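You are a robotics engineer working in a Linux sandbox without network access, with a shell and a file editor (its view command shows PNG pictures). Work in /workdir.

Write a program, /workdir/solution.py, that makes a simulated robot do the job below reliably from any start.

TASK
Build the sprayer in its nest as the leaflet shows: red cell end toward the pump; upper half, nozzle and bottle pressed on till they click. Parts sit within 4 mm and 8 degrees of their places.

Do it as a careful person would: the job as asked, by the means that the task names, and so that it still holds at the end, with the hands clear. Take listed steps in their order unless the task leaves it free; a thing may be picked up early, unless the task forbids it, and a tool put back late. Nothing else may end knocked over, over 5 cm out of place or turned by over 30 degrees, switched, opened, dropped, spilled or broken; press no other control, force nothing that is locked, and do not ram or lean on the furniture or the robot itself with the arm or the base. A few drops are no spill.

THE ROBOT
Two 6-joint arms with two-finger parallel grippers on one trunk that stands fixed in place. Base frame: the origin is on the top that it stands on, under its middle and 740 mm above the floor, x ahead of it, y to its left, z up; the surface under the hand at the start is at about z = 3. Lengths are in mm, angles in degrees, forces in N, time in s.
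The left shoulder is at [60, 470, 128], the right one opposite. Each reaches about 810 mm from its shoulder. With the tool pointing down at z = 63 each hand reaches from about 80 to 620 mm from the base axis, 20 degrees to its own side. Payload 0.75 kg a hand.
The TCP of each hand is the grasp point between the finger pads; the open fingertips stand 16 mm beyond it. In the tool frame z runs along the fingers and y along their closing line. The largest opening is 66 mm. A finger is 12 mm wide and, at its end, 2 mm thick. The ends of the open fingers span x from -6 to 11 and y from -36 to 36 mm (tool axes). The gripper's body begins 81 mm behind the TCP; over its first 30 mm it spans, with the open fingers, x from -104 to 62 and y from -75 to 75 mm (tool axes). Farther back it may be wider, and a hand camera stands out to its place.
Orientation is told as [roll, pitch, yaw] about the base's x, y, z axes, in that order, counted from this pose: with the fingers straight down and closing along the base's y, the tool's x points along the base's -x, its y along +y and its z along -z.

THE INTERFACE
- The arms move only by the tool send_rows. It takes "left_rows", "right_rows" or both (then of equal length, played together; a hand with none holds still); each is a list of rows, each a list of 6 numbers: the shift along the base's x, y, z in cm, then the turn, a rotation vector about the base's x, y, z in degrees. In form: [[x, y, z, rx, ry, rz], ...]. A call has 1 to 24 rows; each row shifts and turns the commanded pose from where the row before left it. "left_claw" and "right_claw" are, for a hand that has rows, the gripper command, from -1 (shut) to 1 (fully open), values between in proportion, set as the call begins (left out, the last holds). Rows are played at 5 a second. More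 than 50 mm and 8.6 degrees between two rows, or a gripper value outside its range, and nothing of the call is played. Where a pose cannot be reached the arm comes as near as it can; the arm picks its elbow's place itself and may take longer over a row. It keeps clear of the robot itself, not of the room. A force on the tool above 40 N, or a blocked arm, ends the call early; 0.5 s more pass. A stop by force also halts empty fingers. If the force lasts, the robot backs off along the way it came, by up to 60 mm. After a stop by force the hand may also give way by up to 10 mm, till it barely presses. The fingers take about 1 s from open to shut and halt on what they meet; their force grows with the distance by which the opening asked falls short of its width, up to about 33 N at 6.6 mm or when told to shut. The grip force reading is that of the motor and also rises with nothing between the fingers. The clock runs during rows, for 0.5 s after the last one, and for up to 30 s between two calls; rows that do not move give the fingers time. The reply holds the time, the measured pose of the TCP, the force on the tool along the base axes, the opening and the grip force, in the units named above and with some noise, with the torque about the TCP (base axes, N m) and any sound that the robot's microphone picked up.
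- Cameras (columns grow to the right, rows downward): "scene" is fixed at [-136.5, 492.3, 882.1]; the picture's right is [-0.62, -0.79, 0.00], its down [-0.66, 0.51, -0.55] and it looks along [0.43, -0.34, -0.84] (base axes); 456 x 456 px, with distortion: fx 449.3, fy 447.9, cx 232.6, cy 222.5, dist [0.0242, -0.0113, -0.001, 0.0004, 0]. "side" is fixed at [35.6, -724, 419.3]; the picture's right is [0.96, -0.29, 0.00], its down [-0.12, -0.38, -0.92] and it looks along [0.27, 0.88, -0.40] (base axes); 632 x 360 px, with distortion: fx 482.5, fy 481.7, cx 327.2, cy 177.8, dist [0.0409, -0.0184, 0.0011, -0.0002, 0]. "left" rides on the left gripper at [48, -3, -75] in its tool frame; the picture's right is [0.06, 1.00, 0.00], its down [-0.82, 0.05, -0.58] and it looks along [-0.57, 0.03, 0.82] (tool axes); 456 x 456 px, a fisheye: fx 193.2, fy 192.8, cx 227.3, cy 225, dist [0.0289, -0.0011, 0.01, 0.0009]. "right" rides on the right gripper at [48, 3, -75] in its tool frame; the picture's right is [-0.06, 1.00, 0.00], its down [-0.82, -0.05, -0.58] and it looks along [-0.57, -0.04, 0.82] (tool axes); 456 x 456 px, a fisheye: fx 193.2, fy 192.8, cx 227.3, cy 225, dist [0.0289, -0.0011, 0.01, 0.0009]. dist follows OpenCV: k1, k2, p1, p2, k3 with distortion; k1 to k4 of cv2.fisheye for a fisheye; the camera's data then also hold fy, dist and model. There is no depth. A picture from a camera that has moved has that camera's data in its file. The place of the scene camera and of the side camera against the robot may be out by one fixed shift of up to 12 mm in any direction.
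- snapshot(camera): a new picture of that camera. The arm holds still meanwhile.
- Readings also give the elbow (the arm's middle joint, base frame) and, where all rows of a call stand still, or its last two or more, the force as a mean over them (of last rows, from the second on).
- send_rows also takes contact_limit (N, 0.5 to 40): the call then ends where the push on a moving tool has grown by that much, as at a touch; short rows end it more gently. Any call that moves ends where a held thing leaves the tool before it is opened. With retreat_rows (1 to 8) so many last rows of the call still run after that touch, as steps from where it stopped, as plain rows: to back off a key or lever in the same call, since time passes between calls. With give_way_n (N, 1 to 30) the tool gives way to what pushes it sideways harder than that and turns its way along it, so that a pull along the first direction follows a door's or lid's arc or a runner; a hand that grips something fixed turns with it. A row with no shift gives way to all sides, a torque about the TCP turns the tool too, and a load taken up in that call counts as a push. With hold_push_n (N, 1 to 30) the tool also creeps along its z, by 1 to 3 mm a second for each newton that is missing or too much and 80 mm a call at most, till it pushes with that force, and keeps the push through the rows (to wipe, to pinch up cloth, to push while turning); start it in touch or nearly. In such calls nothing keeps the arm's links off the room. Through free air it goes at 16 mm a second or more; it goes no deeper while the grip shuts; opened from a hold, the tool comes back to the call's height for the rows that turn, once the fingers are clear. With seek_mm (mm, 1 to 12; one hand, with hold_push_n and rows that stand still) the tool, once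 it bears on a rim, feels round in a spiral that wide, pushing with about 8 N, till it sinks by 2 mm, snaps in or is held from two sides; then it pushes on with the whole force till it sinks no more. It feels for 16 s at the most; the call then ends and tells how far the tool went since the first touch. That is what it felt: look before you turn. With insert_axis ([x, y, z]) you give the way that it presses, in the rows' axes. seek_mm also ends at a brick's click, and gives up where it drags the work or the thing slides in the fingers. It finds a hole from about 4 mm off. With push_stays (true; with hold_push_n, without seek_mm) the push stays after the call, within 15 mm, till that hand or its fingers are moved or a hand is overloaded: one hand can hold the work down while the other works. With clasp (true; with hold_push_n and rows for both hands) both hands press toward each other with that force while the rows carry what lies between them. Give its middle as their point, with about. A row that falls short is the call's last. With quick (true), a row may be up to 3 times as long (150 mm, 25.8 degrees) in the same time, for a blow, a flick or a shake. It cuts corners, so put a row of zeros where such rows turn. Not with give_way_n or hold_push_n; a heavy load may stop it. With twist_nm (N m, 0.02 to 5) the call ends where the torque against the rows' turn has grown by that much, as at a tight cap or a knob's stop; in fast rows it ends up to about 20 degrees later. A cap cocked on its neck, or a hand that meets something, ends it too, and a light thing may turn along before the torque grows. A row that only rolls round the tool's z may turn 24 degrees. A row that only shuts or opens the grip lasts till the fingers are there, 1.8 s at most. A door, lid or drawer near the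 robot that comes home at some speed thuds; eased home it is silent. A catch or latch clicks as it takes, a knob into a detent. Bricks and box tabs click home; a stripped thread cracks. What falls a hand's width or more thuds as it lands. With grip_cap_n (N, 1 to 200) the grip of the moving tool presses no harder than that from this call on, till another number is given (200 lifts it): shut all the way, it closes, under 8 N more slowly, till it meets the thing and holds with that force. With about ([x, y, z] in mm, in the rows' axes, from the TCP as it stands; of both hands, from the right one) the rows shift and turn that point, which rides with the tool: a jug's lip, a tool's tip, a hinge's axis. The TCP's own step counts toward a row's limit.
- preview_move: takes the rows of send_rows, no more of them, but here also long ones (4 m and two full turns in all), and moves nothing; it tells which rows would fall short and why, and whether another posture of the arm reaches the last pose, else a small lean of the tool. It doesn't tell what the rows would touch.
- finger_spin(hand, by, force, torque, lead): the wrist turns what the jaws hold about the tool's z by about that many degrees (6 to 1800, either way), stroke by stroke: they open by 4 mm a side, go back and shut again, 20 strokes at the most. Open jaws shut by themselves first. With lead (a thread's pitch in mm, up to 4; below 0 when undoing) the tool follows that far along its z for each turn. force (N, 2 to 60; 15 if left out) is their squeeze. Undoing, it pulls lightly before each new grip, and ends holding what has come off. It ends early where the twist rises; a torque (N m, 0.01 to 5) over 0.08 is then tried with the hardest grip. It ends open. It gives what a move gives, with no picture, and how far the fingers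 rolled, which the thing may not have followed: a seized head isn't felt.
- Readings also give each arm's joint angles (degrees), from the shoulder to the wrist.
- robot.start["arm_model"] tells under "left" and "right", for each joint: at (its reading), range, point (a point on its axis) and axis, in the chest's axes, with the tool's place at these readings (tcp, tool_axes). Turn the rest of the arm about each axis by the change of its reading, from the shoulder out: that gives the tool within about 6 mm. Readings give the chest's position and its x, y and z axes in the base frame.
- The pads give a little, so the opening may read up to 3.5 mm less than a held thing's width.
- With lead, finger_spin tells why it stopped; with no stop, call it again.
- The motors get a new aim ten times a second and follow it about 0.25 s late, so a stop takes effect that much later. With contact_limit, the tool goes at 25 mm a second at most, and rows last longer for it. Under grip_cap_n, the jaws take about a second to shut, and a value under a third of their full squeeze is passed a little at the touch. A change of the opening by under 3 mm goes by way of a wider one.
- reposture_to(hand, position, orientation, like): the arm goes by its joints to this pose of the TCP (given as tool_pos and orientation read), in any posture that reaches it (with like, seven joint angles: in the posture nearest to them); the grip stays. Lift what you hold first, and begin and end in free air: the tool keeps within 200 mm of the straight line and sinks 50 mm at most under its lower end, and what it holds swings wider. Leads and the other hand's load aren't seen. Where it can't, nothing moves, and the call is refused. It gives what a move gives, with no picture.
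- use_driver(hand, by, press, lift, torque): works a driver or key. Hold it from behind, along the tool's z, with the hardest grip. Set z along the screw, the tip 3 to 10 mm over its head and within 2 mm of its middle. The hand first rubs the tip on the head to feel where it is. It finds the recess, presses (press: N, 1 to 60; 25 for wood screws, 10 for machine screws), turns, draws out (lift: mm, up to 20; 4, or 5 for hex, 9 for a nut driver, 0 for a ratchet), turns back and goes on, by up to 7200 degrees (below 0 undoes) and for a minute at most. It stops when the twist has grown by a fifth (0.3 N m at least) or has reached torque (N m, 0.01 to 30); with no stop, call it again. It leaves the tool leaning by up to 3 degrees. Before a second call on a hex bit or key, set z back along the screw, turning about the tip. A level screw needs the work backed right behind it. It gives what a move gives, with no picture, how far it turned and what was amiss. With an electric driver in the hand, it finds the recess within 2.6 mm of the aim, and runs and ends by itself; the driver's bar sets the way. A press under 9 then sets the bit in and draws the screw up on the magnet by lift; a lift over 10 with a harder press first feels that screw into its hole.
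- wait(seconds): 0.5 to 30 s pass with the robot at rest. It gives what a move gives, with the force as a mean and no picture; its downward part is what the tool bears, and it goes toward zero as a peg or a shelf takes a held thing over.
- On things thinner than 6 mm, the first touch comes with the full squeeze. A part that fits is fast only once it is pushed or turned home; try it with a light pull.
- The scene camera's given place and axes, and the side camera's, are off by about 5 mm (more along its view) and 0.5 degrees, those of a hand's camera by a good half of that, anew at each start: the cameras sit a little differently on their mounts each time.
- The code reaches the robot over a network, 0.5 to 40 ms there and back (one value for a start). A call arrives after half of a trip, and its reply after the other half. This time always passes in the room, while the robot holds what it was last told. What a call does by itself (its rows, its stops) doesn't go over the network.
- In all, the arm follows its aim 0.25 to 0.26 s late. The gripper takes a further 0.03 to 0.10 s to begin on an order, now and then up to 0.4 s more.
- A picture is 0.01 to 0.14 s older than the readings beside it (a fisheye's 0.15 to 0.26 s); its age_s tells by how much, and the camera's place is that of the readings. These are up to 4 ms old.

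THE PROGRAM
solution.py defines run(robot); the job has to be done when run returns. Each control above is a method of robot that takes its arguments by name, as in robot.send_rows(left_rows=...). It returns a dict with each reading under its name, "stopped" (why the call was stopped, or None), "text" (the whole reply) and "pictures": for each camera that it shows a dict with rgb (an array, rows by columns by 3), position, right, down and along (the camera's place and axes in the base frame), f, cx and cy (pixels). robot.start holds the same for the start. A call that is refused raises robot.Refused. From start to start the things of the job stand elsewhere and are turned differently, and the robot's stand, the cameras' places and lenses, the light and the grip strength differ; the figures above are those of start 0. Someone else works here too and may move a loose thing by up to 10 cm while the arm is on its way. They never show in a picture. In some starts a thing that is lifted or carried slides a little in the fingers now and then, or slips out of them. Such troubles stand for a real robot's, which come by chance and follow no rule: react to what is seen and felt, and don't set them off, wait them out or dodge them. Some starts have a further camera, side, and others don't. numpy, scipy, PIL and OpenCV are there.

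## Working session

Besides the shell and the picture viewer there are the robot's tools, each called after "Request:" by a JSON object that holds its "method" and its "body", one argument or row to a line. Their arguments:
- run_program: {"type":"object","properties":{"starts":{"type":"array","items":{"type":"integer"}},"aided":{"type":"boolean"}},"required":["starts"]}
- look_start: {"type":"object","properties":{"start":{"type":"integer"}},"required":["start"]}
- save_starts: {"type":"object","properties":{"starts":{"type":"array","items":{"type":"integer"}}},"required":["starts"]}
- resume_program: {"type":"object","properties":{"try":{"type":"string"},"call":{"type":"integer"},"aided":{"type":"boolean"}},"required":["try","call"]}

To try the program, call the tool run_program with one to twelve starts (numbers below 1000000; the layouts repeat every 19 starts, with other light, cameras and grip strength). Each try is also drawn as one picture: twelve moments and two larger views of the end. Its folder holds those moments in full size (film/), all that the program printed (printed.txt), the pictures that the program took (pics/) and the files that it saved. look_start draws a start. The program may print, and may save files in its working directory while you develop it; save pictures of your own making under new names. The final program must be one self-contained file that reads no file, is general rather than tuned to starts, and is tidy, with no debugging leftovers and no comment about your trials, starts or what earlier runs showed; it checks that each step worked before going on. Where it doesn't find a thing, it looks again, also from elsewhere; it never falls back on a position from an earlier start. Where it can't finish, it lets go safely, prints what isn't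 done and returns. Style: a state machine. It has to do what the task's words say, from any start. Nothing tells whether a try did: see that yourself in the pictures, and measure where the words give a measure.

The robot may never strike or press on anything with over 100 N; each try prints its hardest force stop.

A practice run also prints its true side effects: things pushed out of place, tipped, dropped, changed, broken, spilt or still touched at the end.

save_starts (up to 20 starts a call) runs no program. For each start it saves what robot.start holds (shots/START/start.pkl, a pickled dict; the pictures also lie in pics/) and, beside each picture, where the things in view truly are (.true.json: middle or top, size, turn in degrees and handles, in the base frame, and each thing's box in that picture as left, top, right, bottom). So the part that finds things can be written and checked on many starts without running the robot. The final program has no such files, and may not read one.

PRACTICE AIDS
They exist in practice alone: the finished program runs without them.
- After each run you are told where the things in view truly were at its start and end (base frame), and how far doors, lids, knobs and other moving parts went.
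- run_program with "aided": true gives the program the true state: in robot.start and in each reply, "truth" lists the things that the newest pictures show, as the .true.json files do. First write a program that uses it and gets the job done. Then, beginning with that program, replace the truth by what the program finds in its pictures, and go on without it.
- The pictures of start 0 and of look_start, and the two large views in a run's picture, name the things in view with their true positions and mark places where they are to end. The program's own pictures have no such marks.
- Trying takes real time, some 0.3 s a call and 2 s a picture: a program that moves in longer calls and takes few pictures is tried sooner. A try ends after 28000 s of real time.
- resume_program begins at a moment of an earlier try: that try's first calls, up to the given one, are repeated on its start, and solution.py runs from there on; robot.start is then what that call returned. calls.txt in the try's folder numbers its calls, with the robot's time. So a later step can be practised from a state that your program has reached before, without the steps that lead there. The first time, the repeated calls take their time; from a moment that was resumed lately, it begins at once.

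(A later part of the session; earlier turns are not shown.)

```bash
cd /workdir; cat src/g_*.py
```

```text
# ---------------------------------------------------------------- the job

class Job(Bench):
    """The state machine. Each state is a method that gives the next one, or raises Trouble."""

    PATIENCE = 8

    def __init__(self, robot):
        super().__init__(robot)
        self.thing, self.arm, self.parking = self.nest, None, None
        self.stocked = [thing for thing in self.things.values() if thing.part.stock is not None]
        self.setbacks = dict.fromkeys(self.world.things, 0)
        self.inspected, self.nudges, self.tamps, self.verdicts, self.done = False, 0, 0, {}, False

    def run(self, state=None):
        state = state or self.take_bearings
        while state:
            dbg('STATE', state.__name__, self.thing.name, 'call', len(self.robot.log) - 1)  #DEV
            checkpoint(self, state.__name__)  #DEV
            try:
                state = state()
            except (Trouble, self.robot.Refused) as trouble:
                print('Setback:', trouble)
                dbg('SETBACK', trouble)  #DEV
                self.setbacks[self.thing] += 1
                onward = self.recover if self.setbacks[self.thing] <= self.PATIENCE else self.give_up
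                state = {self.give_up: self.withdraw, self.withdraw: None}.get(state, onward)

    # ---- where things belong

    def target(self, thing):
        housing = self.lower.pose if self.lower in self.seated and thing is not self.lower else self.nest.pose @ HOUSING_IN_NEST
        return housing @ thing.part.seat

    def offset(self, thing):
        """How far a part is from its place, along and about its own axes."""
        return gap(inv(self.target(thing)) @ thing.pose, np.eye(4)) * thing.freedom

    def sits(self, thing, aside, proud, askew):
        """Whether the pictures put a part this near to its place."""
        off = self.offset(thing)
        dbg('   offset', thing.name, off.round(1), self.robot.rel(thing.name))  #DEV
        return norm(off[:2]) < aside and off[2] < proud and norm(off[3:]) < askew

    def latches(self):
        """The seated parts that should each have given one click."""
        return [thing for thing in self.seated if thing is self.upper or thing.part.entry is not None]

    def book(self, thing):
        """Count a part as seated."""
        self.seated.append(thing)
        if thing is self.lower:
            thing.freedom = np.array([1, 1, 0, 0, 0, 1.0])
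            self.world.suppose(thing, frame((*thing.own[:2, 3], HOUSING_IN_NEST[2, 3]), (0, 0, heading(thing.own))), np.ones(6))
        if thing is self.upper:
            self.upper.known, self.lower.shape = False, CLOSED

    def unbook(self, thing):
        """Count a part as lying loose about its seat."""
        self.seated.remove(thing)
        self.world.suppose(thing, self.target(thing), np.full(6, 2))
        if thing is self.upper:
            self.lower.shape = LOWER

    def patch(self, thing, pose, margin):
        """Points that cover the ground under a thing and a margin round it."""
        low, high = thing.shape.points.min(0) - margin, thing.shape.points.max(0) + margin
        spread = [np.linspace(low[k], high[k], int((high[k] - low[k]) / 6) + 2) for k in range(3)]
        grid = np.stack(np.meshgrid(*spread), -1).reshape(-1, 3)
        return np.unique((carry(pose, grid) * [1, 1, 0] / 6).round(), axis=0) * 6

    def in_the_way(self, thing):
        return self.relief(self.patch(thing, thing.pose, 20), [(LOWER, self.target(self.lower))]).max() > 0

    def free_places(self, thing):
        """Poses in which a part can be put down on level ground, clear of everything else; the nearest first."""
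        bodies = [(other.shape, other.pose) for other in self.others(thing) + [self.nest]] + [(LOWER, self.target(self.lower))]
        spots = [carry(self.nest.own, (x, y, 0)) for x in range(-200, 261, 25) for y in range(-150, 451, 25)]
        spots.sort(key=lambda spot: norm(spot - self.nest.own[:3, 3]) + 0.5 * norm(spot - thing.pose[:3, 3]))
        aim = heading(self.target(thing))
        for spot in spots:
            if np.ptp(self.relief(spot + box(-18, 18, -18, 18, 0, 0), bodies)) < 0.5:
                for yaw in (aim, aim + 90, aim - 90, heading(thing.pose)):
                    pose = frame(spot, (0, 0, yaw)) @ thing.part.rests[0]
                    points = self.patch(thing, pose, 22)
                    ground = self.relief(points, bodies)
                    if np.ptp(ground) < 0.5 and ground[0] < 10 and not self.intrusion(points):
                        yield raised(pose, ground[0])

    def relay(self, thing):
        """The best free place to put a part down at on its way to its seat: the cost, the way there, the pose."""
        best = 12, None, None
        for number, pose in zip(range(60), self.free_places(thing)):
            onward = self.plan(thing, pose, self.target(thing))[0] + number / 30
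            if onward < best[0]:
                cost, way = self.plan(thing, thing.pose, pose)
                best = min(best, (cost + onward, way, pose), key=lambda option: option[0])
            if best[0] < 1 + number / 8:
                break
        return best

    def place_within_reach(self, arm):
        """A free place that the arm can reach with what it holds, or None."""
        poses = (pose for _, pose in zip(range(200), self.free_places(arm.held)))
        tools = ((pose, pose @ self.carriage(arm)) for pose in poses)
        return next((pose for pose, tool in tools if arm.posture(tool, 3) is not None and self.cramped(tool) < 20), None)

    # ---- steps that several states share

    def holding(self, height, shift=(0, 0, 0)):
        """The tool pose that has the held part at a height over its place, shifted along its own axes."""
        return raised(self.target(self.thing) @ frame(shift), height) @ inv(self.thing.own)

    def pick_up(self, way):
        self.arm = way[0]
        self.pinch(self.thing, *way)
        self.tamps, self.verdicts = 0, {}
        self.rise(self.arm)
        self.watch(self.arm)

    def rise(self, arm):
        """Lift the hand; a nozzle or bottle that is on the sprayer is first drawn off it."""
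        thing = arm.held
        if thing and thing.part.entry is not None and norm(self.offset(thing)[:3]) < thing.part.free - 4:
            way = self.target(thing)[:3, :3] @ thing.part.entry
            arm.go(moved(arm.pose(), -way * (thing.part.free + self.offset(thing)[:3] @ thing.part.entry)), 3, still=2, learn=0)
        self.hover(arm, raised(arm.pose(), 10), 4, learn=0)
        self.hover(arm, raised(arm.pose(), max(70 - arm.pose()[2, 3], 0)), 15, still=2)

    def tap(self, shift, lookout=None):
        """Line the held part up over its seat and lower it till it touches."""
        arm, thing = self.arm, self.thing
        half = thing in (self.lower, self.upper)
        weight, height = (1, 1, 0.25, *[1.3 if half else 0.2] * 3), 8 if half else 7
        arm.go(self.holding(thing.part.free, shift), 8, still=2)
        self.watch(arm, lookout)
        if half:
            arm.settle(self.holding(thing.part.free, shift), 1.5, weight)
            arm.go(moved(self.holding(0, shift), arm.sweep(height)), 5, still=2, learn=0.3)
            self.watch(arm, lookout)
        arm.settle(moved(self.holding(0, shift), arm.sweep(height)), 0.6 if half else 0.5, weight)
        arm.touch_down(16, 5)
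        self.jostle()

    def bring(self):
        """Carry the held part to just over its seat."""
        self.travel(self.arm, self.holding(self.thing.part.free + 22))
        lookout = self.post_lookout(self.arm, self.target(self.thing)) if self.thing is self.upper else None
        if lookout:
            self.world.loosen(self.thing, np.full(6, 1.5))
        self.watch(self.arm, lookout)
        self.hover(self.arm, self.holding(self.thing.part.free + 9), 12, still=2)
        return lookout

    def seating(self):
        """The state that takes the held part on."""
        part = self.thing.part
        if self.parking is not None:
            return self.park
        if self.thing is self.upper:
            return self.close
        return self.push if part.entry is not None else self.slot if part.ledge else self.bed if part.drop else self.lay

    # ---- states

    def take_bearings(self):
        """Calibrate both hand cameras on their fingers and on the nest."""
        views = {}
        for arm in self.arms:
            arm.sync()
            for _ in range(4):
                views[arm] = arm.snap()
                if self.calibrate(arm, views[arm]):
                    break
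                arm.go(moved(arm.pose(), (-30, 0, 0)), still=3, opening=66)
            else:
                views[arm] = arm.snap()
        for arm in reversed(self.arms):
            inward = -np.sign(arm.pivots[0, 1])
            for y in (-130, 0, -250, 100):
                if self.orient(arm, views[arm]):
                    break
                self.travel(arm, frame((self.nest.own[0, 3] + 20 if self.nest.known else 240, inward * y, 200)) @ DOWN)
                views[arm] = arm.snap()
        if not self.nest.known:
            raise Trouble('the nest was not found')
        for thing in self.things.values():
            thing.own = self.nest.own @ frame((0, 280 * (thing in (self.lower, self.upper)), 0))
        return self.choose

    def choose(self):
        """Take the leaflet's next part; but first clear the nest, and look the inside over before it is closed."""
        for thing in self.stocked:
            self.world.suppose(thing, self.nest.own @ thing.part.stock, (1, 1, 0.3, 0.5, 0.5, 1))
        if self.world.clicks < len(self.latches()):
            return self.press
        todo = [thing for thing in self.things.values() if thing not in self.seated]
        if not todo:
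            return self.review
        self.thing, self.parking = todo[0], None
        if self.thing is self.upper and not self.inspected:
            return self.move_aside if self.upper.known and self.in_the_way(self.upper) else self.inspect
        if self.thing is self.lower and self.lower.known:
            for thing in (self.things['cell'], self.things['pump'], self.upper):
                if not thing.known or self.in_the_way(thing):
                    self.thing = thing
                    return self.move_aside if thing.known else self.find
        return self.fetch if self.thing.known else self.find

    def find(self):
        """Find the part; a cell or pump that has fallen into its bed need not be taken out again."""
        thing, self.arm = self.thing, self.search(self.thing)
        if self.arm is None:
            print('The %s was not found.' % thing.name)
            return self.give_up
        unchecked = self.lower in self.seated and thing.part.drop and thing not in self.verdicts
        return self.check if unchecked and self.sits(thing, 6, 9, 16) else self.choose

    def fetch(self):
        """Pick the part up for its seat."""
        thing = self.thing
        self.stocked = [other for other in self.stocked if other is not thing]
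        cost, way = self.plan(thing, thing.pose, self.target(thing))
        if cost > 5 and thing.part.entry is None and self.relay(thing)[0] + 2 < min(cost, 11):
            return self.move_aside
        if way is None:
            thing.known = False
            raise Trouble('the %s lies where no hand can take it' % thing.name)
        self.pick_up(way)
        return self.seating()

    def move_aside(self):
        """Pick the part up for a free place from which it can go on to its seat."""
        _, way, self.parking = self.relay(self.thing)
        if way is None:
            self.thing.known = False
            raise Trouble('the %s cannot be moved to a free place' % self.thing.name)
        self.pick_up(way)
        return self.park

    def park(self):
        """Put the held part down at its free place."""
        arm, thing = self.arm, self.thing

        def tool(height):
            return raised(self.parking, height) @ self.carriage(arm)
        self.travel(arm, tool(65 if self.dangles(arm) else 30))
        self.look(arm, thing)
        arm.go(tool(8), 8, still=2)
        arm.settle(tool(7), 1.5)
        arm.touch_down(25, 3)
        self.let_go(arm)
        self.world.suppose(thing, self.parking, (2, 2, 1, 1, 1, 2))
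        return self.choose

    def lay(self):
        """Lower the lower half into the nest; where it does not go down, lift it, look and try again."""
        shift = np.zeros(3)
        self.bring()
        for _ in range(4):
            self.tap(shift)
            self.watch(self.arm)
            if self.sits(self.lower, 5, 6.5, 4):
                return self.release
            shift[:2] = np.clip(shift[:2] - 0.4 * self.offset(self.lower)[:2], -2, 2)
        raise Trouble('the lower half does not go down into the nest')

    def close(self):
        """Lower the upper half on to the lower one, under the other hand's camera.

        There is one attempt for each inspection, since lifting the half again can draw the plates out.
        """
        lookout = self.bring()
        self.inspected = False
        self.tap(np.zeros(3), lookout)
        if self.world.clicks <= 0:
            self.watch(self.arm, lookout)
            if not self.sits(self.upper, 3.2, 8, 4):
                raise Trouble('the upper half does not go down on the lower one')
        return self.release

    def bed(self):
        """Lower the cell or pump as far into its bed as the fingers can go, and let it settle."""
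        arm, part = self.arm, self.thing.part
        self.bring()
        arm.go(self.holding(part.free), 8, still=2)
        self.watch(arm)
        arm.settle(moved(self.holding(part.drop), arm.sweep(3)), 0.5, (1, 1, 0.3, 0.2, 0.2, 0.3))
        arm.touch_down(self.offset(self.thing)[2] - part.drop - 0.7, 2)
        self.let_go(arm, 2.5)
        return self.check

    def tamp(self):
        """Rub a cell or pump that has come to rest on a rim along its bed, till it drops in."""
        thing, off = self.thing, self.offset(self.thing)
        self.tamps += 1
        top = raised(thing.pose, thing.shape.points[:, 2].max())[:3, 3]
        arm = self.poke(carry(inv(self.lower.pose), top), 6, self.arm)
        if arm:
            downhill = self.target(thing)[:3, 0] * np.sign(off[4] - off[0])
            arm.go(moved(arm.pose(), 4 * downhill - [0, 0, 3]), 2, still=2, learn=0)
            arm.ease()
            self.hover(arm, raised(arm.pose(), 8), 4, learn=0)
            self.hover(arm, raised(arm.pose(), 25), 15, still=4, opening=66)
            self.arm = arm
        return self.check

    def slot(self):
        """Set the collar or a plate into its groove: it is in when it stands lower than on the ledge beside that."""
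        arm, thing = self.arm, self.thing
        beside, step = thing.part.ledge
        self.bring()
        self.tap(np.array(beside))
        on_ledge, before, shift = arm.q, arm.q, np.zeros(3)

        def height(q):
            return (arm.pose(q) @ thing.own)[2, 3]
        for attempt in range(5):
            shift[2] = np.clip(height(on_ledge) - step - self.target(thing)[2, 3], -4, 4)
            self.tap(shift)
            self.watch(arm)
            proud = [height(arm.q) - height(q) + step for q in (on_ledge, before)]
            dbg('   felt', np.round(proud, 2))  #DEV
            looks_in = self.offset(thing)[2] < 0.45 * step and (proud[0] < 0 or attempt > 1)
            if self.sits(thing, 3, 7, 6) and (np.abs(proud).min() < 0.75 or looks_in):
                return self.release
            before = arm.q
            shift[:2] = np.clip(shift[:2] - 0.4 * self.offset(thing)[:2], -2, 2)
        raise Trouble('the %s does not go down into its groove' % thing.name)

    def push(self):
        """Push the held nozzle or bottle on till it clicks."""
        arm, thing, part = self.arm, self.thing, self.thing.part

        def tool(back, height=0.0):
            return self.holding(height, -part.entry * back)
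        self.travel(arm, tool(part.free, 30))
        self.watch(arm)
        self.hover(arm, tool(part.free, 10), 10, still=2)
        self.watch(arm)
        arm.settle(tool(part.free, 8), 1)
        for _ in range(3):
            arm.go(tool(part.free), 4, still=2, learn=0.3)
            self.watch(arm)
            arm.settle(tool(part.free), 0.6, (1, 1, 1, 0.4, 0.4, 0.4))
            self.sits(thing, 0, 0, 0)  #DEV
            lowest = self.world.clicks
            for back in np.linspace(part.free, 3, int(part.free / 4) + 1)[1:]:
                arm.go(tool(back), 5, still=2, learn=0.3)
                dbg('   push', self.offset(thing).round(1), arm.force.round(1))  #DEV
                lowest = min(lowest, self.world.clicks)
            way, idle = self.target(thing)[:3, :3] @ part.entry, arm.force
            for back in np.arange(1, -22, -2):
                lowest = min(lowest, self.world.clicks)
                if self.world.clicks > lowest or (idle - arm.force) @ way > 12 or self.offset(thing)[:3] @ part.entry > 8:
                    break
                arm.go(tool(back), 30, still=3, learn=0)
                dbg('   push', self.offset(thing).round(1), arm.force.round(1))  #DEV
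            self.jostle()
            if self.world.clicks > lowest:
                self.jostle(2.5)
                return self.release
        raise Trouble('the %s does not click' % thing.name)

    def release(self):
        """Let go of a part that is in its place."""
        self.let_go(self.arm)
        return self.check

    def check(self):
        """See that the part that was let go lies in its seat. A click is proof enough."""
        thing = self.thing
        self.jostle()
        self.world.suppose(thing, self.target(thing), (2.5, 2.5, 3, 6, 6, 4) if thing.part.drop else np.full(6, 2))
        if thing is self.upper or thing.part.entry is not None:
            self.book(thing)
            return self.press if thing is self.upper else self.choose
        limits = (5, 4, 2.6) if thing is self.lower else (4.2, 2.7, 7) if thing.part.drop else (3.5, 3, 7)
        seen = [] if thing is self.lower else self.look(self.arm, thing)
        for turn in (0, 40, None):
            if thing in seen and (turn != 0 or thing.part.ledge) and self.sits(thing, *limits):
                self.book(thing)
                self.verdicts[thing] = True
                return self.choose
            if turn is not None:
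                seen = self.survey(carry(thing.pose, thing.shape.points.mean(0)), turn, thing, slant=22 * bool(thing.part.drop))
        thing.known = thing in seen
        if thing.known and thing.part.drop and self.tamps < 2 and self.sits(thing, 6, 9, 16):
            return self.tamp
        self.verdicts[thing] = False
        raise Trouble('the %s does not lie in its seat' % thing.name)

    def inspect(self):
        """See that all inner parts still lie in their seats."""
        doubted = [thing for thing in self.seated if thing is not self.lower and not self.verdicts.get(thing)]
        for turn, y in ((0, 10), (40, -50), (-40, 60)):
            for thing in doubted:
                self.world.suppose(thing, self.target(thing), np.full(6, 1.5))
            seen = self.survey(carry(self.lower.pose, (-35, y, 0)), turn, *doubted)
            doubted = [thing for thing in doubted if not (thing in seen and self.sits(thing, 4.5, 3.5, 8))]
            if not doubted:
                self.inspected = True
                return self.choose
        for self.thing in doubted:
            self.unbook(self.thing)
            self.thing.known = False
        raise Trouble('the %s has left its seat' % self.thing.name)

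    def press(self):
        """Press the upper half home with shut fingertips; if a click is still missing, the last latch is done over."""
        self.thing, before = self.upper, self.world.clicks
        for point in PRESS_POINTS:
            arm = self.poke(point, 16, self.arm)
            if arm:
                self.arm = arm
                self.hover(arm, raised(arm.pose(), 25), 8, learn=0)
                if self.world.clicks >= min(before + 1, len(self.latches())):
                    return self.choose
        self.thing = self.latches()[-1]
        self.unbook(self.thing)
        raise Trouble('the %s has not clicked' % self.thing.name)

    def review(self):
        """Look the finished sprayer over."""
        outer = [self.things['nozzle'], self.things['bottle']]
        doubted = list(outer)
        for turn in (0, 40, -40):
            self.jostle(1.5)
            for thing in outer:
                self.world.suppose(thing, self.target(thing), np.full(6, 1.5))
            seen = self.survey(carry(self.lower.pose, (-40, -30, 0)), turn, *outer)
            doubted = [thing for thing in doubted if not (thing in seen and self.sits(thing, 4, 4, 8))]
            if not doubted:
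                self.done = self.sits(self.lower, 4, 1, 2.5)
                return self.withdraw if self.sits(self.lower, 1.5, 1, 2.5) or self.nudges > 1 else self.centre
        print('The %s has clicked, but is not seen in its place.' % doubted[0].name)
        return self.withdraw

    def centre(self):
        """Bring the sprayer to the middle of the nest's play, by closing the fingers where its handle belongs."""
        self.thing, self.nudges = self.lower, self.nudges + 1
        way = self.plan(self.upper, self.target(self.lower), self.target(self.lower))[1]
        if way is None:
            return self.withdraw
        arm, grip, hold = way

        def over(height):
            return raised(self.target(self.lower), height) @ hold
        self.travel(arm, over(40), opening=grip.width + 2 * grip.room)
        self.look(arm)
        arm.go(over(14), 10, still=2)
        self.look(arm)
        arm.go(over(0), 5, still=2, learn=0.3)
        arm.settle(over(0), 0.6, (1, 1, 0.6, 0.6, 0.6, 1.2))
        arm.play([], 8, opening=grip.width - 5)
        self.let_go(arm)
        return self.choose

    def recover(self):
        """Get the hands free of whatever went wrong, and go on from what is left."""
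        for arm in self.arms:
            arm.play([], 3)
            if arm.held and arm.opening < arm.grip.width - 4.2:
                self.world.suppose(arm.held, arm.held.pose, np.ones(6))
                arm.held.known, arm.held = False, None
            if arm.held and self.world.clicks > len(self.latches()):
                return self.release
            if arm.pose()[2, 3] < 65:
                self.rise(arm)
        if not self.nest.known:
            return self.take_bearings
        if not (self.arm and self.arm.held):
            return self.choose
        afresh = self.setbacks[self.thing] % 3 == 0 or self.dangles(self.arm) or self.thing is self.upper and not self.inspected
        if afresh and self.parking is None:
            self.parking = self.place_within_reach(self.arm)
            if self.thing is self.lower:
                self.things['cell'].known = self.things['pump'].known = False
        return self.seating()

    def give_up(self):
        """Put down what is held."""
        for arm in self.arms:
            if arm.held and self.world.clicks <= len(self.latches()):
                self.rise(arm)
                self.arm, self.thing, self.parking = arm, arm.held, self.place_within_reach(arm)
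                if self.parking is not None:
                    self.park()
        return self.withdraw

    def withdraw(self):
        """Say what is not done, let go and take both hands away."""
        todo = [name for name, thing in self.things.items() if thing not in self.seated]
        print('The sprayer is built.' if self.done else 'Not done: ' + (', '.join(todo) or 'not all parts hold or sit well'))
        for arm in self.arms:
            if arm.held:
                arm.touch_down(120, 3)
                self.let_go(arm)
        for arm in self.arms:
            self.send_home(arm)
        return None
```

```bash
cd /workdir; cat dev/devlog.py; cat dev/sum.sh; cat dev/ev.py; cat dev/dataset.py; cat mk.sh; ls dev; du -sh runs; df -h . | tail -1
```

```text
import pickle, os, time, glob, sys, traceback
np.set_printoptions(precision=2, suppress=True, linewidth=200)
DBG = [None]
def dbg(*a):
    if DBG[0] is None: print(*a)
    elif DBG[0]: print(*a, file=DBG[0]); DBG[0].flush()
class Log:
    def __init__(s, robot):
        s._r = robot; s.start = robot.start; s.Refused = robot.Refused; s.log = [('start', {}, s._strip(robot.start))]; s.marks = {}; s.cps = {}
    def _strip(s, r):
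        r = dict(r); r['pictures'] = {c: dict(p) for c, p in r.get('pictures', {}).items()}; return r
    def __getattr__(s, name):
        def f(**kw):
            r = getattr(s._r, name)(**kw); s.log.append((name, kw, s._strip(r))); return r
        return f
    def note(s, view): s.marks[len(s.log) - 1] = (view.marks, view.pose.copy())
    def truth(s, name=None):
        T = {}
        for l in s.log:
            for t in (l[2] or {}).get('truth', []): T[t['name']] = t
        return T if name is None else T.get(TRUE[name])
    def rel(s, name):
        x = s.truth(name)
        return '' if not x else ('T %s %s %s %s' % (x['centre'], x['yaw'], x['tilt'], x['foot_top_z'])).replace('.0', '')
    def save(s):
        pickle.dump(s.log, open('log.pkl', 'wb')); pickle.dump(s.marks, open('marks.pkl', 'wb')); pickle.dump(s.cps, open('cps.pkl', 'wb'))
TRUE = {'lower half': 'lower housing half', 'upper half': 'upper housing half', 'cell': 'purple battery cell', 'pump': 'sprayer pump', 'collar': 'flanged bottle collar', 'muzzle plate': 'muzzle plate', 'switch panel': 'black-keyed switch panel', 'nozzle': 'spray nozzle', 'bottle': 'sprayer bottle'}
ARMKEYS = ('q', 'aim', 'sag', 'error', 'mount', 'told_mount', 'opening', 'force', 'hold')
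def _enc(b, v):
    if isinstance(v, Thing): return ('T', v.name)
    if isinstance(v, Arm): return ('A', v.side)
    if isinstance(v, list): return ('L', [_enc(b, x) for x in v])
    if isinstance(v, dict): return ('D', [(_enc(b, k), _enc(b, x)) for k, x in v.items()])
    return ('V', v.copy() if isinstance(v, np.ndarray) else v)
def _dec(b, e):
    k, v = e
    if k == 'T': return next(t for t in b.world.things if t.name == v)
    if k == 'A': return next(a for a in b.arms if a.side == v)
    if k == 'L': return [_dec(b, x) for x in v]
    if k == 'D': return {_dec(b, p): _dec(b, q) for p, q in v}
    return v
def checkpoint(b, tag):
    if not hasattr(b.robot, 'cps'): return
    b.robot.cps[len(b.robot.log) - 1] = dict(tag=tag, cov=b.world.cov.copy(), clicks=b.world.clicks,
        things=[_enc(b, {k: v for k, v in t.__dict__.items() if k not in ('shape', 'part', 'slot')}) for t in b.world.things], closed=b.lower.shape is CLOSED,
        job=_enc(b, {k: v for k, v in b.__dict__.items() if k not in ('robot', 'world', 'arms', 'things')}),
        arms=[({k: getattr(a, k) for k in ARMKEYS}, a.held and (a.held.name, dict(a.grip.__dict__))) for a in b.arms])
def restore(b, d):
    b.world.cov = d['cov'].copy(); b.world.clicks = d['clicks']; b.__dict__.update(_dec(b, d['job']))
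    for t, e in zip(b.world.things, d['things']): t.__dict__.update(_dec(b, e))
    b.lower.shape = CLOSED if d['closed'] else LOWER
    for a, (v, held) in zip(b.arms, d['arms']):
        a.__dict__.update(v); a.fingers.shape = finger_shape(a.opening)
        if held: a.held = b.things[held[0]]; a.grip = Grip((0, 0, 0), 1); a.grip.__dict__.update(held[1]); a.grip.point = np.array(a.grip.point); a.hold = inv(a.held.own) if a.hold is None else a.hold
    return getattr(b, d['tag'])
def true_pose(name, x):
    c = np.array(x['centre'], float); yaw = x['yaw']
    if 'half' in name: return frame((c[0], c[1], 20.6 if 'lower' in name else 0), (0, 0, yaw + 90)) @ frame((58.5, 0, 0)) @ spin(y=-2.45 if 'lower' in name else 0)
    if name == 'cell': return frame(c, (0, 0, yaw + 90))
    if name == 'pump': return frame(c, (0, 0, yaw)) @ frame((-17, 0, 0))
RESUME = None
def run(robot):
    robot = Log(robot); DBG[0] = open('dbg.txt', 'w'); t0 = time.time(); c0 = time.process_time()
    try:
        state = None
        if RESUME:
            d = glob.glob('/workdir/runs/' + RESUME[0])[0]; now = robot.start; old = pickle.load(open(d + '/log.pkl', 'rb')); robot.start = old[0][2]
            robot.log = old[:RESUME[1] + 1]; job = Job(robot); state = restore(job, pickle.load(open(d + '/cps.pkl', 'rb'))[RESUME[1]])
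        else: job = Job(robot)
        (experiment(job) if 'experiment' in globals() else job.run(state))
    except Exception:
        dbg(traceback.format_exc()); print(traceback.format_exc()[-300:])
    finally:
        dbg('END calls', len(robot.log), 'real', round(time.time() - t0), 'cpu', round(time.process_time() - c0)); robot.save()
#!/bin/sh
# usage: sum.sh run [from-line] [count]
grep -v "guess\|STATE choose\|STATE release\|STATE recover\|  push" /workdir/runs/$1/dbg.txt | awk '/plan/{p=$0; next} {if(p){print p; p=""} print}' | cut -c1-150 | sed -n "${2:-1},$((${2:-1}+${3:-60}))p"
exec(open('/workdir/dev/use.py').read()); exec(open('/workdir/dev/devlog.py').read())
DBG[0]=False
def study(): pass
class R0:
    log=[0]; Refused=KeyError
    def note(s,v): pass
def items(runs,sel=lambda d:True):
    for run in runs:
        start,D=pickle.load(open(f'/workdir/dev/ds_{run}.pkl','rb')); r=R0(); r.start=start; b=Job(r)
        for d in D:
            d['held']=next((h[0] for _,h in d['cp']['arms'] if h),None)
            if not sel(d): continue
            restore(b,d["cp"]); b.__dict__.pop("study",None); arm=next(a for a in b.arms if a.side==d['side']); v=View(d['pic']); v.raw=d['pic']['rgb']; v.pose=arm.pose()@arm.mount
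            yield b,arm,v,d
RUNS=[f'044_start{s}' for s in (30,31,33,34,35,36,37)]
"""replay a run with the same source; dump the world before each study"""
exec(open('/workdir/dev/use.py').read()); exec(open('/workdir/dev/devlog.py').read())
class Tape:
    Refused=KeyError
    def __init__(s,L): s.L=L; s.start=L[0][2]; s.i=0
    def __getattr__(s,name):
        def f(**kw):
            s.i+=1; assert s.L[s.i][0]==name,(s.i,name); return s.L[s.i][2]
        return f
DBG[0]=False
run_=sys.argv[1]; L=pickle.load(open(glob.glob(f'/workdir/runs/{run_}*')[0]+'/log.pkl','rb'))
R=Log(Tape(L)); b=Job(R); out=[]; old=b.study
def study(arm,view,*things):
    i=len(R.log)-1; keep=R.cps.get(i); checkpoint(b,'choose'); cp=R.cps.pop(i)
    out.append(dict(run=run_,i=i,cp=cp,side=arm.side,pic=R.log[i][2]['pictures'][arm.side],things=[t.name for t in things],truth=R.truth()))
    return old(arm,view,*things)
b.study=study
try: b.run()
except Exception as e: print('stopped',repr(e))
print(run_,len(out),R._r.i,len(L)); pickle.dump((L[0][2],out),open(f'/workdir/dev/ds_{run_}.pkl','wb'))
#!/bin/sh
cd /workdir; cat src/[a-h]_*.py dev/devlog.py $3 > solution.py; [ -n "$1" ] && echo "RESUME = ('$1', $2)" >> solution.py; python -m py_compile solution.py
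allnest.py
arm0.py
armana.pkl
armana.py
ba.py
ba2.py
base.py
calls.py
dataset.py
det0.py
det1.py
det2.py
det3.py
det4.py
det5.py
det6.py
devlog.py
ds_044_start30.pkl
ds_044_start31.pkl
ds_044_start33.pkl
ds_044_start34.pkl
ds_044_start35.pkl
ds_044_start36.pkl
ds_044_start37.pkl
ed.py
ev.py
ev1.py
ev2.py
ev3.py
finger_ba.py
finger_fit.py
fric.pkl
fric.py
halves.pkl
halves.py
kin.py
lagfit.py
lg.py
mont.py
multi.py
nest6.pkl
nest_ba.py
plantest.py
plot.py
pumps.py
replay.py
sagfit.py
show.py
small.pkl
small.py
stiff.py
sum.sh
t.py
tr.py
truth.pkl
undist.py
use.py
vis0.py
wall.py
5.2G	runs
/dev/vda        252G  7.2G   75G   9% /
```

```bash
cd /workdir; cp -r src src_046; (for s in 38 39 41 43 46 51; do python dev/dataset.py 046_start$s; done) 2>&1 | tail -20
```

```text
Setback: the upper half has not clicked
Setback: the nozzle does not click
Setback: the nozzle does not click
Setback: the nozzle does not click
Setback: the upper half has not clicked
Setback: the upper half is not where it was
Setback: the switch panel has left its seat
The pump was not found.
Not done: pump, muzzle plate, switch panel, upper half, nozzle, bottle
046_start43 177 1003 1004
Setback: the switch panel does not lie in the fingers as it should
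Setback: the switch panel does not lie in the fingers as it should
Setback: the switch panel does not lie in the fingers as it should
The sprayer is built.
046_start46 95 541 542
Setback: the muzzle plate does not lie in the fingers as it should
Setback: the muzzle plate does not lie in the fingers as it should
Setback: the muzzle plate does not lie in the fingers as it should
The sprayer is built.
046_start51 102 546 547
```

```bash
cd /workdir; (for s in 40 42 44 45 47 54; do python dev/dataset.py 046_start$s; done) > /tmp/ds.log 2>&1 &
cd /workdir; grep -n "STATE\|SETBACK\|CUT\|HEARD" runs/046_start39/dbg.txt | grep -v "choose\|release" | cut -c1-170
```

```text
1:STATE take_bearings nest call 0
5:STATE find lower half call 4
23:STATE find cell call 6
121:STATE find upper half call 33
131:STATE fetch lower half call 37
139:STATE lay lower half call 48
150:STATE check lower half call 76
154:STATE fetch cell call 79
162:STATE bed cell call 92
167:STATE check cell call 106
172:STATE fetch pump call 110
180:STATE bed pump call 120
186:STATE check pump call 138
191:STATE fetch collar call 142
199:STATE slot collar call 154
211:STATE check collar call 184
215:STATE fetch muzzle plate call 185
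223:STATE slot muzzle plate call 196
235:STATE check muzzle plate call 229
239:STATE fetch switch panel call 230
247:STATE slot switch panel call 240
251:SETBACK a pose is out of the right arm's reach
252:STATE recover switch panel call 243
253:STATE slot switch panel call 245
255:SETBACK a pose is out of the right arm's reach
256:STATE recover switch panel call 248
257:STATE slot switch panel call 250
259:SETBACK a pose is out of the right arm's reach
260:STATE recover switch panel call 253
261:STATE park switch panel call 257
266:STATE fetch switch panel call 268
275:STATE slot switch panel call 283
303:SETBACK the switch panel does not lie in the fingers as it should
304:STATE recover switch panel call 348
305:STATE slot switch panel call 352
307:SETBACK the switch panel does not lie in the fingers as it should
308:STATE recover switch panel call 354
309:STATE slot switch panel call 356
311:SETBACK the switch panel does not lie in the fingers as it should
312:STATE recover switch panel call 358
313:STATE park switch panel call 360
318:STATE fetch switch panel call 373
327:STATE slot switch panel call 385
353:STATE check switch panel call 461
357:STATE inspect upper half call 462
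365:STATE fetch upper half call 465
374:STATE close upper half call 478
385:STATE check upper half call 503
386:STATE press upper half call 503
389:   HEARD snap 1
391:   HEARD pop 0
394:   HEARD snap 1
397:STATE fetch nozzle call 537
405:STATE push nozzle call 548
419:   HEARD snap 2
422:STATE check nozzle call 570
424:STATE fetch bottle call 570
432:STATE push bottle call 581
446:   HEARD snap 3
449:STATE check bottle call 601
451:STATE review bottle call 601
457:STATE withdraw bottle call 603
```

```bash
cd /workdir; grep -n "STATE\|SETBACK\|CUT\|HEARD" runs/046_start43/dbg.txt | grep -v "choose\|release" | cut -c1-170
```

```text
1:STATE take_bearings nest call 0
5:STATE find lower half call 4
26:STATE find cell call 7
57:STATE move_aside pump call 34
65:STATE park pump call 47
66:CUT right stopped in row 7 (right hand): the held thing left the tool; the commanded pose is now the measured one []
67:SETBACK the right arm was stopped: stopped in row 7 (right hand): the held thing left the tool; the commanded pose is now the measured one
68:STATE recover pump call 49
70:STATE find pump call 51
77:STATE move_aside pump call 53
85:STATE park pump call 63
90:STATE find upper half call 73
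103:STATE fetch lower half call 78
111:STATE lay lower half call 90
121:STATE check lower half call 112
125:STATE fetch cell call 114
147:STATE move_aside cell call 114
175:STATE park cell call 125
180:STATE fetch cell call 137
188:STATE bed cell call 150
194:STATE check cell call 166
199:STATE fetch pump call 169
207:STATE bed pump call 180
212:STATE check pump call 194
217:STATE fetch collar call 197
225:STATE slot collar call 209
237:STATE check collar call 238
241:STATE fetch muzzle plate call 239
249:STATE slot muzzle plate call 250
262:STATE check muzzle plate call 280
266:STATE fetch switch panel call 281
268:STATE move_aside switch panel call 281
278:STATE park switch panel call 290
283:STATE fetch switch panel call 301
291:STATE slot switch panel call 316
315:STATE check switch panel call 360
319:STATE inspect upper half call 361
326:STATE fetch upper half call 363
334:STATE close upper half call 376
335:CUT left stopped in row 3 (left hand): the held thing left the tool; the commanded pose is now the measured one []
336:SETBACK the left arm was stopped: stopped in row 3 (left hand): the held thing left the tool; the commanded pose is now the measured one
337:STATE recover upper half call 378
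339:STATE find upper half call 380
343:STATE fetch upper half call 382
351:STATE close upper half call 395
361:STATE check upper half call 415
362:STATE press upper half call 415
365:   HEARD snap 1
367:   HEARD pop 0
373:   HEARD snap 1
375:   HEARD pop 0
381:   HEARD snap 1
383:   HEARD pop 0
384:SETBACK the upper half has not clicked
385:STATE recover upper half call 505
387:STATE move_aside upper half call 507
395:STATE park upper half call 517
400:STATE inspect upper half call 528
408:STATE fetch upper half call 530
416:STATE close upper half call 540
427:STATE check upper half call 564
428:STATE press upper half call 564
431:   HEARD snap 1
434:STATE fetch nozzle call 580
442:STATE push nozzle call 590
462:   HEARD pop 0
497:SETBACK the nozzle does not click
498:STATE recover nozzle call 653
499:STATE push nozzle call 658
552:SETBACK the nozzle does not click
553:STATE recover nozzle call 729
554:STATE push nozzle call 733
597:SETBACK the nozzle does not click
598:STATE recover nozzle call 792
599:STATE park nozzle call 796
605:STATE press nozzle call 805
621:SETBACK the upper half has not clicked
622:STATE recover upper half call 892
624:STATE move_aside upper half call 894
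627:SETBACK the upper half is not where it was
628:STATE recover upper half call 896
630:STATE inspect upper half call 898
638:SETBACK the switch panel has left its seat
639:STATE recover switch panel call 907
641:STATE find pump call 909
1428:STATE give_up pump call 1001
1429:STATE withdraw pump call 1001
```

```bash
cd /workdir; sed -n 239,460p runs/046_start39/dbg.txt | grep -v "  push\|guess" | cut -c1-170
```

```text
STATE fetch switch panel call 230
   plan switch panel 4.0 right [ 0  0 11] 7 lean 38
   look 233 r nest 0.95/0.29 switch panel 0.83/1.00
   look 235 r nest 0.93/0.27 switch panel 0.72/1.00
   settle 0 [ 1.  -0.3 -1.2  0.1 -0.1 -0.1]
   settle 0 [ 0.1 -0.1 -0.  -0.1 -0.1  0.1]
   gripped switch panel 5.1 [ 0.4 -0.5  0.1  0.1 -0.1 -0. ]
   look 240 r nest 0.97/0.27 switch panel 0.73/0.82
STATE slot switch panel call 240
   widened switch panel -12 (0.5151515151515151, 0.7333333333333333)
   widened switch panel -19 (0.6363636363636364, 0.673469387755102)
   look 242 r nest 0.78/0.14 lower half 0.76/0.45 switch panel 0.71/0.67
SETBACK a pose is out of the right arm's reach
STATE recover switch panel call 243
STATE slot switch panel call 245
   look 247 r nest 0.87/0.21 lower half 0.79/0.53 switch panel 0.88/0.63
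SETBACK a pose is out of the right arm's reach
STATE recover switch panel call 248
STATE slot switch panel call 250
   look 252 r nest 0.84/0.21 lower half 0.82/0.52 switch panel 0.82/0.65
SETBACK a pose is out of the right arm's reach
STATE recover switch panel call 253
STATE park switch panel call 257
   look 259 r nest 0.94/0.26 lower half 0.45/0.47 switch panel 0.90/0.61
   settle 1 [ 0.7  0.1 -0.1  0.2 -0.2 -0.1]
   touch 5.3 F 1.1 5.73 lag 1.0
STATE choose switch panel call 268
STATE fetch switch panel call 268
   plan switch panel 0.5 left [ 0  0 11] 7 lean 0
   look 271 l nest 0.96/0.33 lower half 0.53/0.49 switch panel 0.76/1.00
   widened switch panel 0 (0.3333333333333333, 1.0)
   look 273 l nest 1.00/0.21 lower half 0.47/0.44 switch panel 0.70/1.00
   settle 4 [-0.1 -0.3 -4.4  0.7 -1.7  0.1]
   settle 1 [ 0.   0.5 -0.3 -0.   0.5  0.1]
   gripped switch panel 5.1 [ 0.2  0.4 -0.9 -0.1  0.6 -0.1]
   look 283 l nest 0.94/0.26 lower half 0.55/0.40 switch panel 0.80/0.57
STATE slot switch panel call 283
   look 285 l nest 0.91/0.19 lower half 0.74/0.49 switch panel 0.78/0.59
   look 288 l nest 0.97/0.11 lower half 0.78/0.41 switch panel 0.78/0.59
   settle 9 [-2.4 -1.6 -0.   0.4 -3.3  0.1]
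   touch 13.8 F 9.1 14.26 lag 1.5
   widened switch panel 0 (0.11764705882352941, 0.3148148148148148)
   look 309 l nest 0.89/0.09 lower half 0.78/0.31 switch panel 0.81/0.50
   settle 5 [ 0.5 -0.3  0.  -1.5  0.1 -0.1]
   touch 2.4 F -1.0 8.07 lag 1.0
   widened switch panel 0 (0.5714285714285714, 0.5185185185185185)
   look 319 l nest 0.90/0.09 lower half 0.81/0.34 switch panel 0.94/0.33
   felt [8.62 8.62]
   offset switch panel [ 0.3 -2.4 -1.2 -0.5  2.8 -1.2] T [333, 71, 38] 2 87 [10, 66]
   widened switch panel -12 (0.6470588235294118, 0.6415094339622641)
   look 321 l nest 0.95/0.13 lower half 0.84/0.37 switch panel 0.82/0.51
   settle 2 [-0.5 -0.1  0.5  1.  -0.1 -0.1]
   touch 8.4 F 0.4 7.59 lag 1.3
   look 331 l nest 0.96/0.09 lower half 0.76/0.29 switch panel 0.67/0.33
   felt [ 5.12 -1.23]
   offset switch panel [ 1.  -0.1 -5.8 -0.8  1.  -0.1] T [335, 73, 36] 2 88 [6, 66]
   look 333 l nest 0.97/0.09 lower half 0.72/0.36 switch panel 0.63/0.64
   settle 5 [-0.5 -0.1  0.6 -0.2 -2.5 -0.1]
   touch 8.7 F -0.7 7.86 lag 1.2
   widened switch panel -19 (0.47368421052631576, 0.34545454545454546)
   look 346 l nest 1.00/0.08 lower half 0.77/0.27 switch panel 0.64/0.25
   felt [5.2  2.53]
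   offset switch panel [  1.8   1.5  -5.2   1.1 -15.3  -0.4] T [333, 73, 36] 2 89 [6, 65]
   look 348 l nest 1.00/0.13 lower half 0.73/0.38 switch panel 0.41/0.61
SETBACK the switch panel does not lie in the fingers as it should
STATE recover switch panel call 348
STATE slot switch panel call 352
   look 354 l nest 0.96/0.18 lower half 0.74/0.52 switch panel 0.41/0.61
SETBACK the switch panel does not lie in the fingers as it should
STATE recover switch panel call 354
STATE slot switch panel call 356
   look 358 l nest 0.94/0.18 lower half 0.78/0.60 switch panel 0.44/0.61
SETBACK the switch panel does not lie in the fingers as it should
STATE recover switch panel call 358
STATE park switch panel call 360
   look 362 l nest 0.92/0.30 lower half 0.73/0.21 switch panel 0.42/0.64
   settle 0 [-1.  -0.7  0.3 -0.1  0.1 -0.2]
   touch 12.5 F 2.0 5.84 lag 1.2
STATE choose switch panel call 373
STATE fetch switch panel call 373
   plan switch panel 0.4 left [ 0  0 11] 7 lean 0
   look 375 l nest 0.92/0.36 lower half 0.79/0.39 switch panel 0.62/1.00
   look 377 l nest 0.95/0.22 lower half 0.75/0.32 switch panel 0.46/1.00
   settle 3 [-0.6  0.3 -3.3  0.5  1.2 -0. ]
   settle 0 [-0.6  0.2  0.   0.  -0.1 -0.1]
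   gripped switch panel 5.0 [-0.1  0.5 -1.5  0.2 -0.   0.1]
   widened switch panel 6 (0.4838709677419355, 0.5740740740740741)
   look 385 l nest 0.86/0.24 lower half 0.84/0.27 switch panel 0.71/0.64
STATE slot switch panel call 385
   look 387 l nest 0.92/0.22 lower half 0.82/0.47 switch panel 0.71/0.64
   look 390 l nest 0.91/0.16 lower half 0.85/0.40 switch panel 0.79/0.64
   settle 9 [-3.3 -2.2  0.8  0.6 -3.3  0. ]
   touch 10.5 F 9.4 15.81 lag 1.4
   widened switch panel 0 (0.08695652173913043, 0.4339622641509434)
   look 410 l nest 1.00/0.08 lower half 0.81/0.25 switch panel 0.72/0.34
   settle 7 [-0.3 -0.2 -0.2 -0.3 -0.6  0.1]
   touch 10.5 F -2.0 11.56 lag 1.8
   look 428 l nest 1.00/0.12 lower half 0.79/0.23 switch panel 0.82/0.32
   felt [-0.47 -0.47]
   offset switch panel [ 4.6  4.  -7.5  0.6 -0.3  0.8] T [333, 76, 33] 2 88 [4, 62]
   look 430 l nest 0.92/0.11 lower half 0.74/0.36 switch panel 0.82/0.62
   settle 7 [-0.3  0.4  0.1  0.7  1.9 -0.2]
   touch 3.4 F 0.7 6.95 lag 1.6
   widened switch panel 0 (0.43478260869565216, 0.4339622641509434)
   look 443 l nest 0.96/0.14 lower half 0.85/0.31 switch panel 0.76/0.32
   felt [4.4  7.44]
   offset switch panel [ 0.6 -3.3 -2.6 -3.1  1.3  0.3] T [333, 69, 38] 1 87 [9, 67]
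   look 445 l nest 0.96/0.14 lower half 0.86/0.33 switch panel 0.56/0.74
   settle 1 [ 0.2 -0.2 -1.4  0.  -1.3  0. ]
   touch 10.7 F -0.3 9.78 lag 1.7
   look 457 l nest 1.00/0.07 lower half 0.76/0.19 switch panel 0.72/0.34
   felt [ 1.54 -0.69]
   offset switch panel [ 1.2  1.7 -5.   0.2  2.3 -0. ] T [332, 73, 35] 1 89 [6, 63]
STATE release switch panel call 457
STATE check switch panel call 461
   look 462 l nest 0.83/0.20 lower half 0.80/0.50 switch panel 0.50/0.56
   offset switch panel [-0.3 -0.3 -0.3 -0.1  0.1  0.3] T [334, 80, 33] -5 67 [4, 62]
STATE choose switch panel call 462
STATE inspect upper half call 462
   widened lower half 0 (0.4716981132075472, 0.8195876288659794)
   look 465 r nest 0.91/0.41 lower half 0.69/0.81 cell 1.00/0.86 pump 0.95/1.00 collar 0.91/0.95 muzzle plate 0.90/0.52
   offset cell [ 0.6  0.2 -0.4 -0.  -0.1  0.1] T [244, 60, 23] -89 36 [13, 33]
   offset pump [ 1.2  0.7 -0.1 -0.  -0.7 -0. ] T [343, -22, 28] -89 0 [16, 40]
   offset collar [-0.2 -0.   0.7  0.   0.  -0.2] T [317, -77, 28] -89 90 [14, 42]
   offset muzzle plate [ 0.8 -0.6  0.6  0.   0.2  0.8] T [344, -118, 28] 1 90 [11, 45]
STATE choose upper half call 465
STATE fetch upper half call 465
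   plan upper half 0.1 left [-66.   74.3   7. ] 9 lean 1
   look 468 l upper half 0.89/0.69
   look 470 l upper half 0.94/0.48
   settle 2 [ 0.9 -0.5  2.1 -0.5 -0.1 -0. ]
   settle 1 [-0.9  0.5 -0.5 -0.1 -0.1 -0.1]
   gripped upper half 34.6 [ 0.9  0.2 -0.5  0.1  0.1 -0.1]
   widened upper half 0 (0.49606299212598426, 0.3871951219512195)
   look 478 l upper half 0.77/0.40
STATE close upper half call 478
   widened lower half 0 (0.5512820512820513, 0.52)
   look 482 r nest 1.00/0.20 lower half 0.68/0.57 upper half 0.96/0.61
   look 485 r nest 0.91/0.17 lower half 0.89/0.32 upper half 0.92/0.51
   settle 1 [-0.6 -0.7  0.4 -0.2 -0.3  0.1]
   look 488 r nest 0.98/0.22 lower half 0.77/0.36 upper half 0.93/0.51
   settle 4 [-0.4  0.2  0.2  0.4  0.  -0. ]
   touch 6.9 F 1.5 8.62 lag 1.6
   look 499 r nest 1.00/0.20 lower half 0.94/0.34 upper half 0.98/0.49
   offset upper half [ 0.5  1.3  3.6 -0.6 -1.5  0.5] T [285, -22, 39] -89 1 [28, 51]
STATE release upper half call 499
STATE check upper half call 503
STATE press upper half call 503
   look 508 l nest 0.71/0.18 lower half 0.68/0.58
   settle 0 [-0.8 -0.8  0.4 -0.3  0.1  0.1]
   HEARD snap 1
   touch 6.0 F 2.8 22.3 lag 2.7
   HEARD pop 0
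   look 524 r nest 0.95/0.15 lower half 0.56/0.35
   settle 1 [ 0.  -0.7  1.6 -0.2 -0.2  0.3]
   HEARD snap 1
   touch 6.3 F -1.4 17.67 lag 2.1
STATE choose upper half call 537
STATE fetch nozzle call 537
   plan nozzle 2.0 right [ 0 -1  0] 7 lean 17
   look 539 r nest 0.98/0.22 nozzle 0.98/1.00
   look 541 r nest 0.97/0.14 nozzle 1.00/1.00
   settle 1 [ 0.2 -0.7 -1.9  0.  -0.4 -0.1]
   settle 1 [-0.3 -0.  -0.4 -0.1 -0.2  0.1]
   gripped nozzle 16.3 [ 0.  -0.8  0.7 -0.1 -0.2 -0.3]
   look 548 r nest 0.96/0.22 nozzle 0.96/0.62
STATE push nozzle call 548
   look 550 r nest 0.71/0.31 lower half 0.81/0.47 nozzle 0.98/0.60
   look 552 r nest 0.66/0.30 lower half 0.88/0.37 nozzle 0.96/0.61
   settle 0 [ 0.6  0.5  0.6  0.1 -0.2  0. ]
   look 554 r nest 0.67/0.27 lower half 0.91/0.35 nozzle 0.98/0.61
   settle 4 [ 0.5  0.1  0.1 -0.6  0.7  0.4]
   offset nozzle [ -0.3 -12.9  -0.    0.6  -0.   -0.4] T [345, -141, 29] 0 90 [19, 38]
   HEARD snap 2
STATE release nozzle call 566
STATE check nozzle call 570
STATE choose nozzle call 570
STATE fetch bottle call 570
   plan bottle 2.0 right [-5  0  0] 9.0 lean 10
   look 572 r nest 0.93/0.49 bottle 1.00/1.00
   look 574 r nest 0.97/0.46 bottle 1.00/1.00
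   settle 1 [ 0.6  0.5  0.1  0.2 -0.3 -0.4]
   settle 1 [ 0.9 -0.9  0.2  0.  -0.5 -0.2]
   gripped bottle 34.6 [-2.2 -0.3 -0.9 -0.3 -0.8  0.3]
   look 581 r nest 0.96/0.33 bottle 0.88/0.85
STATE push bottle call 581
   look 583 r nest 0.96/0.26 lower half 0.70/0.50 bottle 0.89/0.84
   look 585 r nest 0.96/0.24 lower half 0.61/0.26 bottle 0.94/0.85
   settle 2 [-0.5  0.8  1.   0.4  0.1  0.1]
   look 589 r nest 0.90/0.22 lower half 0.51/0.25 bottle 0.99/0.83
   settle 0 [-0.3  0.  -0.4  0.3  0.5  0.2]
   offset bottle [-22.6  -0.1   0.4  -0.   -0.5  -0.2] T [248, -79, 28] -89 91 [8, 47]
   HEARD snap 3
STATE release bottle call 597
STATE check bottle call 601
STATE choose bottle call 601
STATE review bottle call 601
   look 603 r nest 0.92/0.38 lower half 0.74/0.95 nozzle 1.00/0.46 bottle 0.90/0.68
   offset nozzle [-1.2 -0.6  0.3  0.   0.   0.3] T [345, -127, 28] 0 92 [18, 38]
   offset bottle [-0.1  0.7 -0.5  0.  -0.2  0. ] T [272, -77, 27] -89 91 [8, 46]
   offset lower half [ 1.   1.   0.  -0.  -0.   0.7] T [284, -19, 18] -90 0 [8, 28]
   offset lower half [ 1.   1.   0.  -0.  -0.   0.7] T [284, -19, 18] -90 0 [8, 28]
STATE withdraw bottle call 603
END calls 606 real 793 cpu 51
```

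```bash
cd /workdir; cat dev/multi.py dev/show.py; python dev/multi.py "046_start39:240,242,259,271,273,283,288,309,375,377,385,462" sc=1.6 n=4 "crop=(110,345,110,340)"
```

```text
import sys
__name__='x'; exec(open('/workdir/dev/show.py').read())
kw=dict(a.split('=') for a in sys.argv[2:]); kw={k:eval(v) for k,v in kw.items()}; n=kw.pop('n',3); ims=[]
for spec in sys.argv[1].split(';'):
    run,ids=spec.split(':'); L,M=load(run)
    ims+=[pic(L,M,int(i),**kw) for i in ids.split(',')]
while len(ims)%n and len(ims)>n: ims.append(0*ims[0])
cv2.imwrite('/workdir/v.png',np.vstack([np.hstack(ims[i:i+n]) for i in range(0,len(ims),n)]))
import sys
exec(open('/workdir/dev/use.py').read())
def load(run):
    d=glob.glob(f'/workdir/runs/{run}*')[0]
    return pickle.load(open(d+'/log.pkl','rb')), pickle.load(open(d+'/marks.pkl','rb'))
def pic(L,M,i,sc=1.5,crop=(60,345,70,390),m=True,g=1.0):
    p=list(L[i][2]['pictures'].values())[0]; v=View(p)
    if i in M and m: v.marks=M[i][0]
    im=marks(v,sc,crop,g,raw=p['rgb'].astype(float)); cv2.putText(im,str(i),(3,14),0,.5,(0,255,255),1); return im
if __name__=='__main__':
    L,M=load(sys.argv[1]); ids=[int(a) for a in sys.argv[2].split(',')]
    kw=dict(a.split('=') for a in sys.argv[3:]); kw={k:eval(v) for k,v in kw.items()}; n=kw.pop('n',3)
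    ims=[pic(L,M,i,**kw) for i in ids]
    while len(ims)%n and len(ims)>n: ims.append(0*ims[0])
    cv2.imwrite('/workdir/v.png',np.vstack([np.hstack(ims[i:i+n]) for i in range(0,len(ims),n)]))
```

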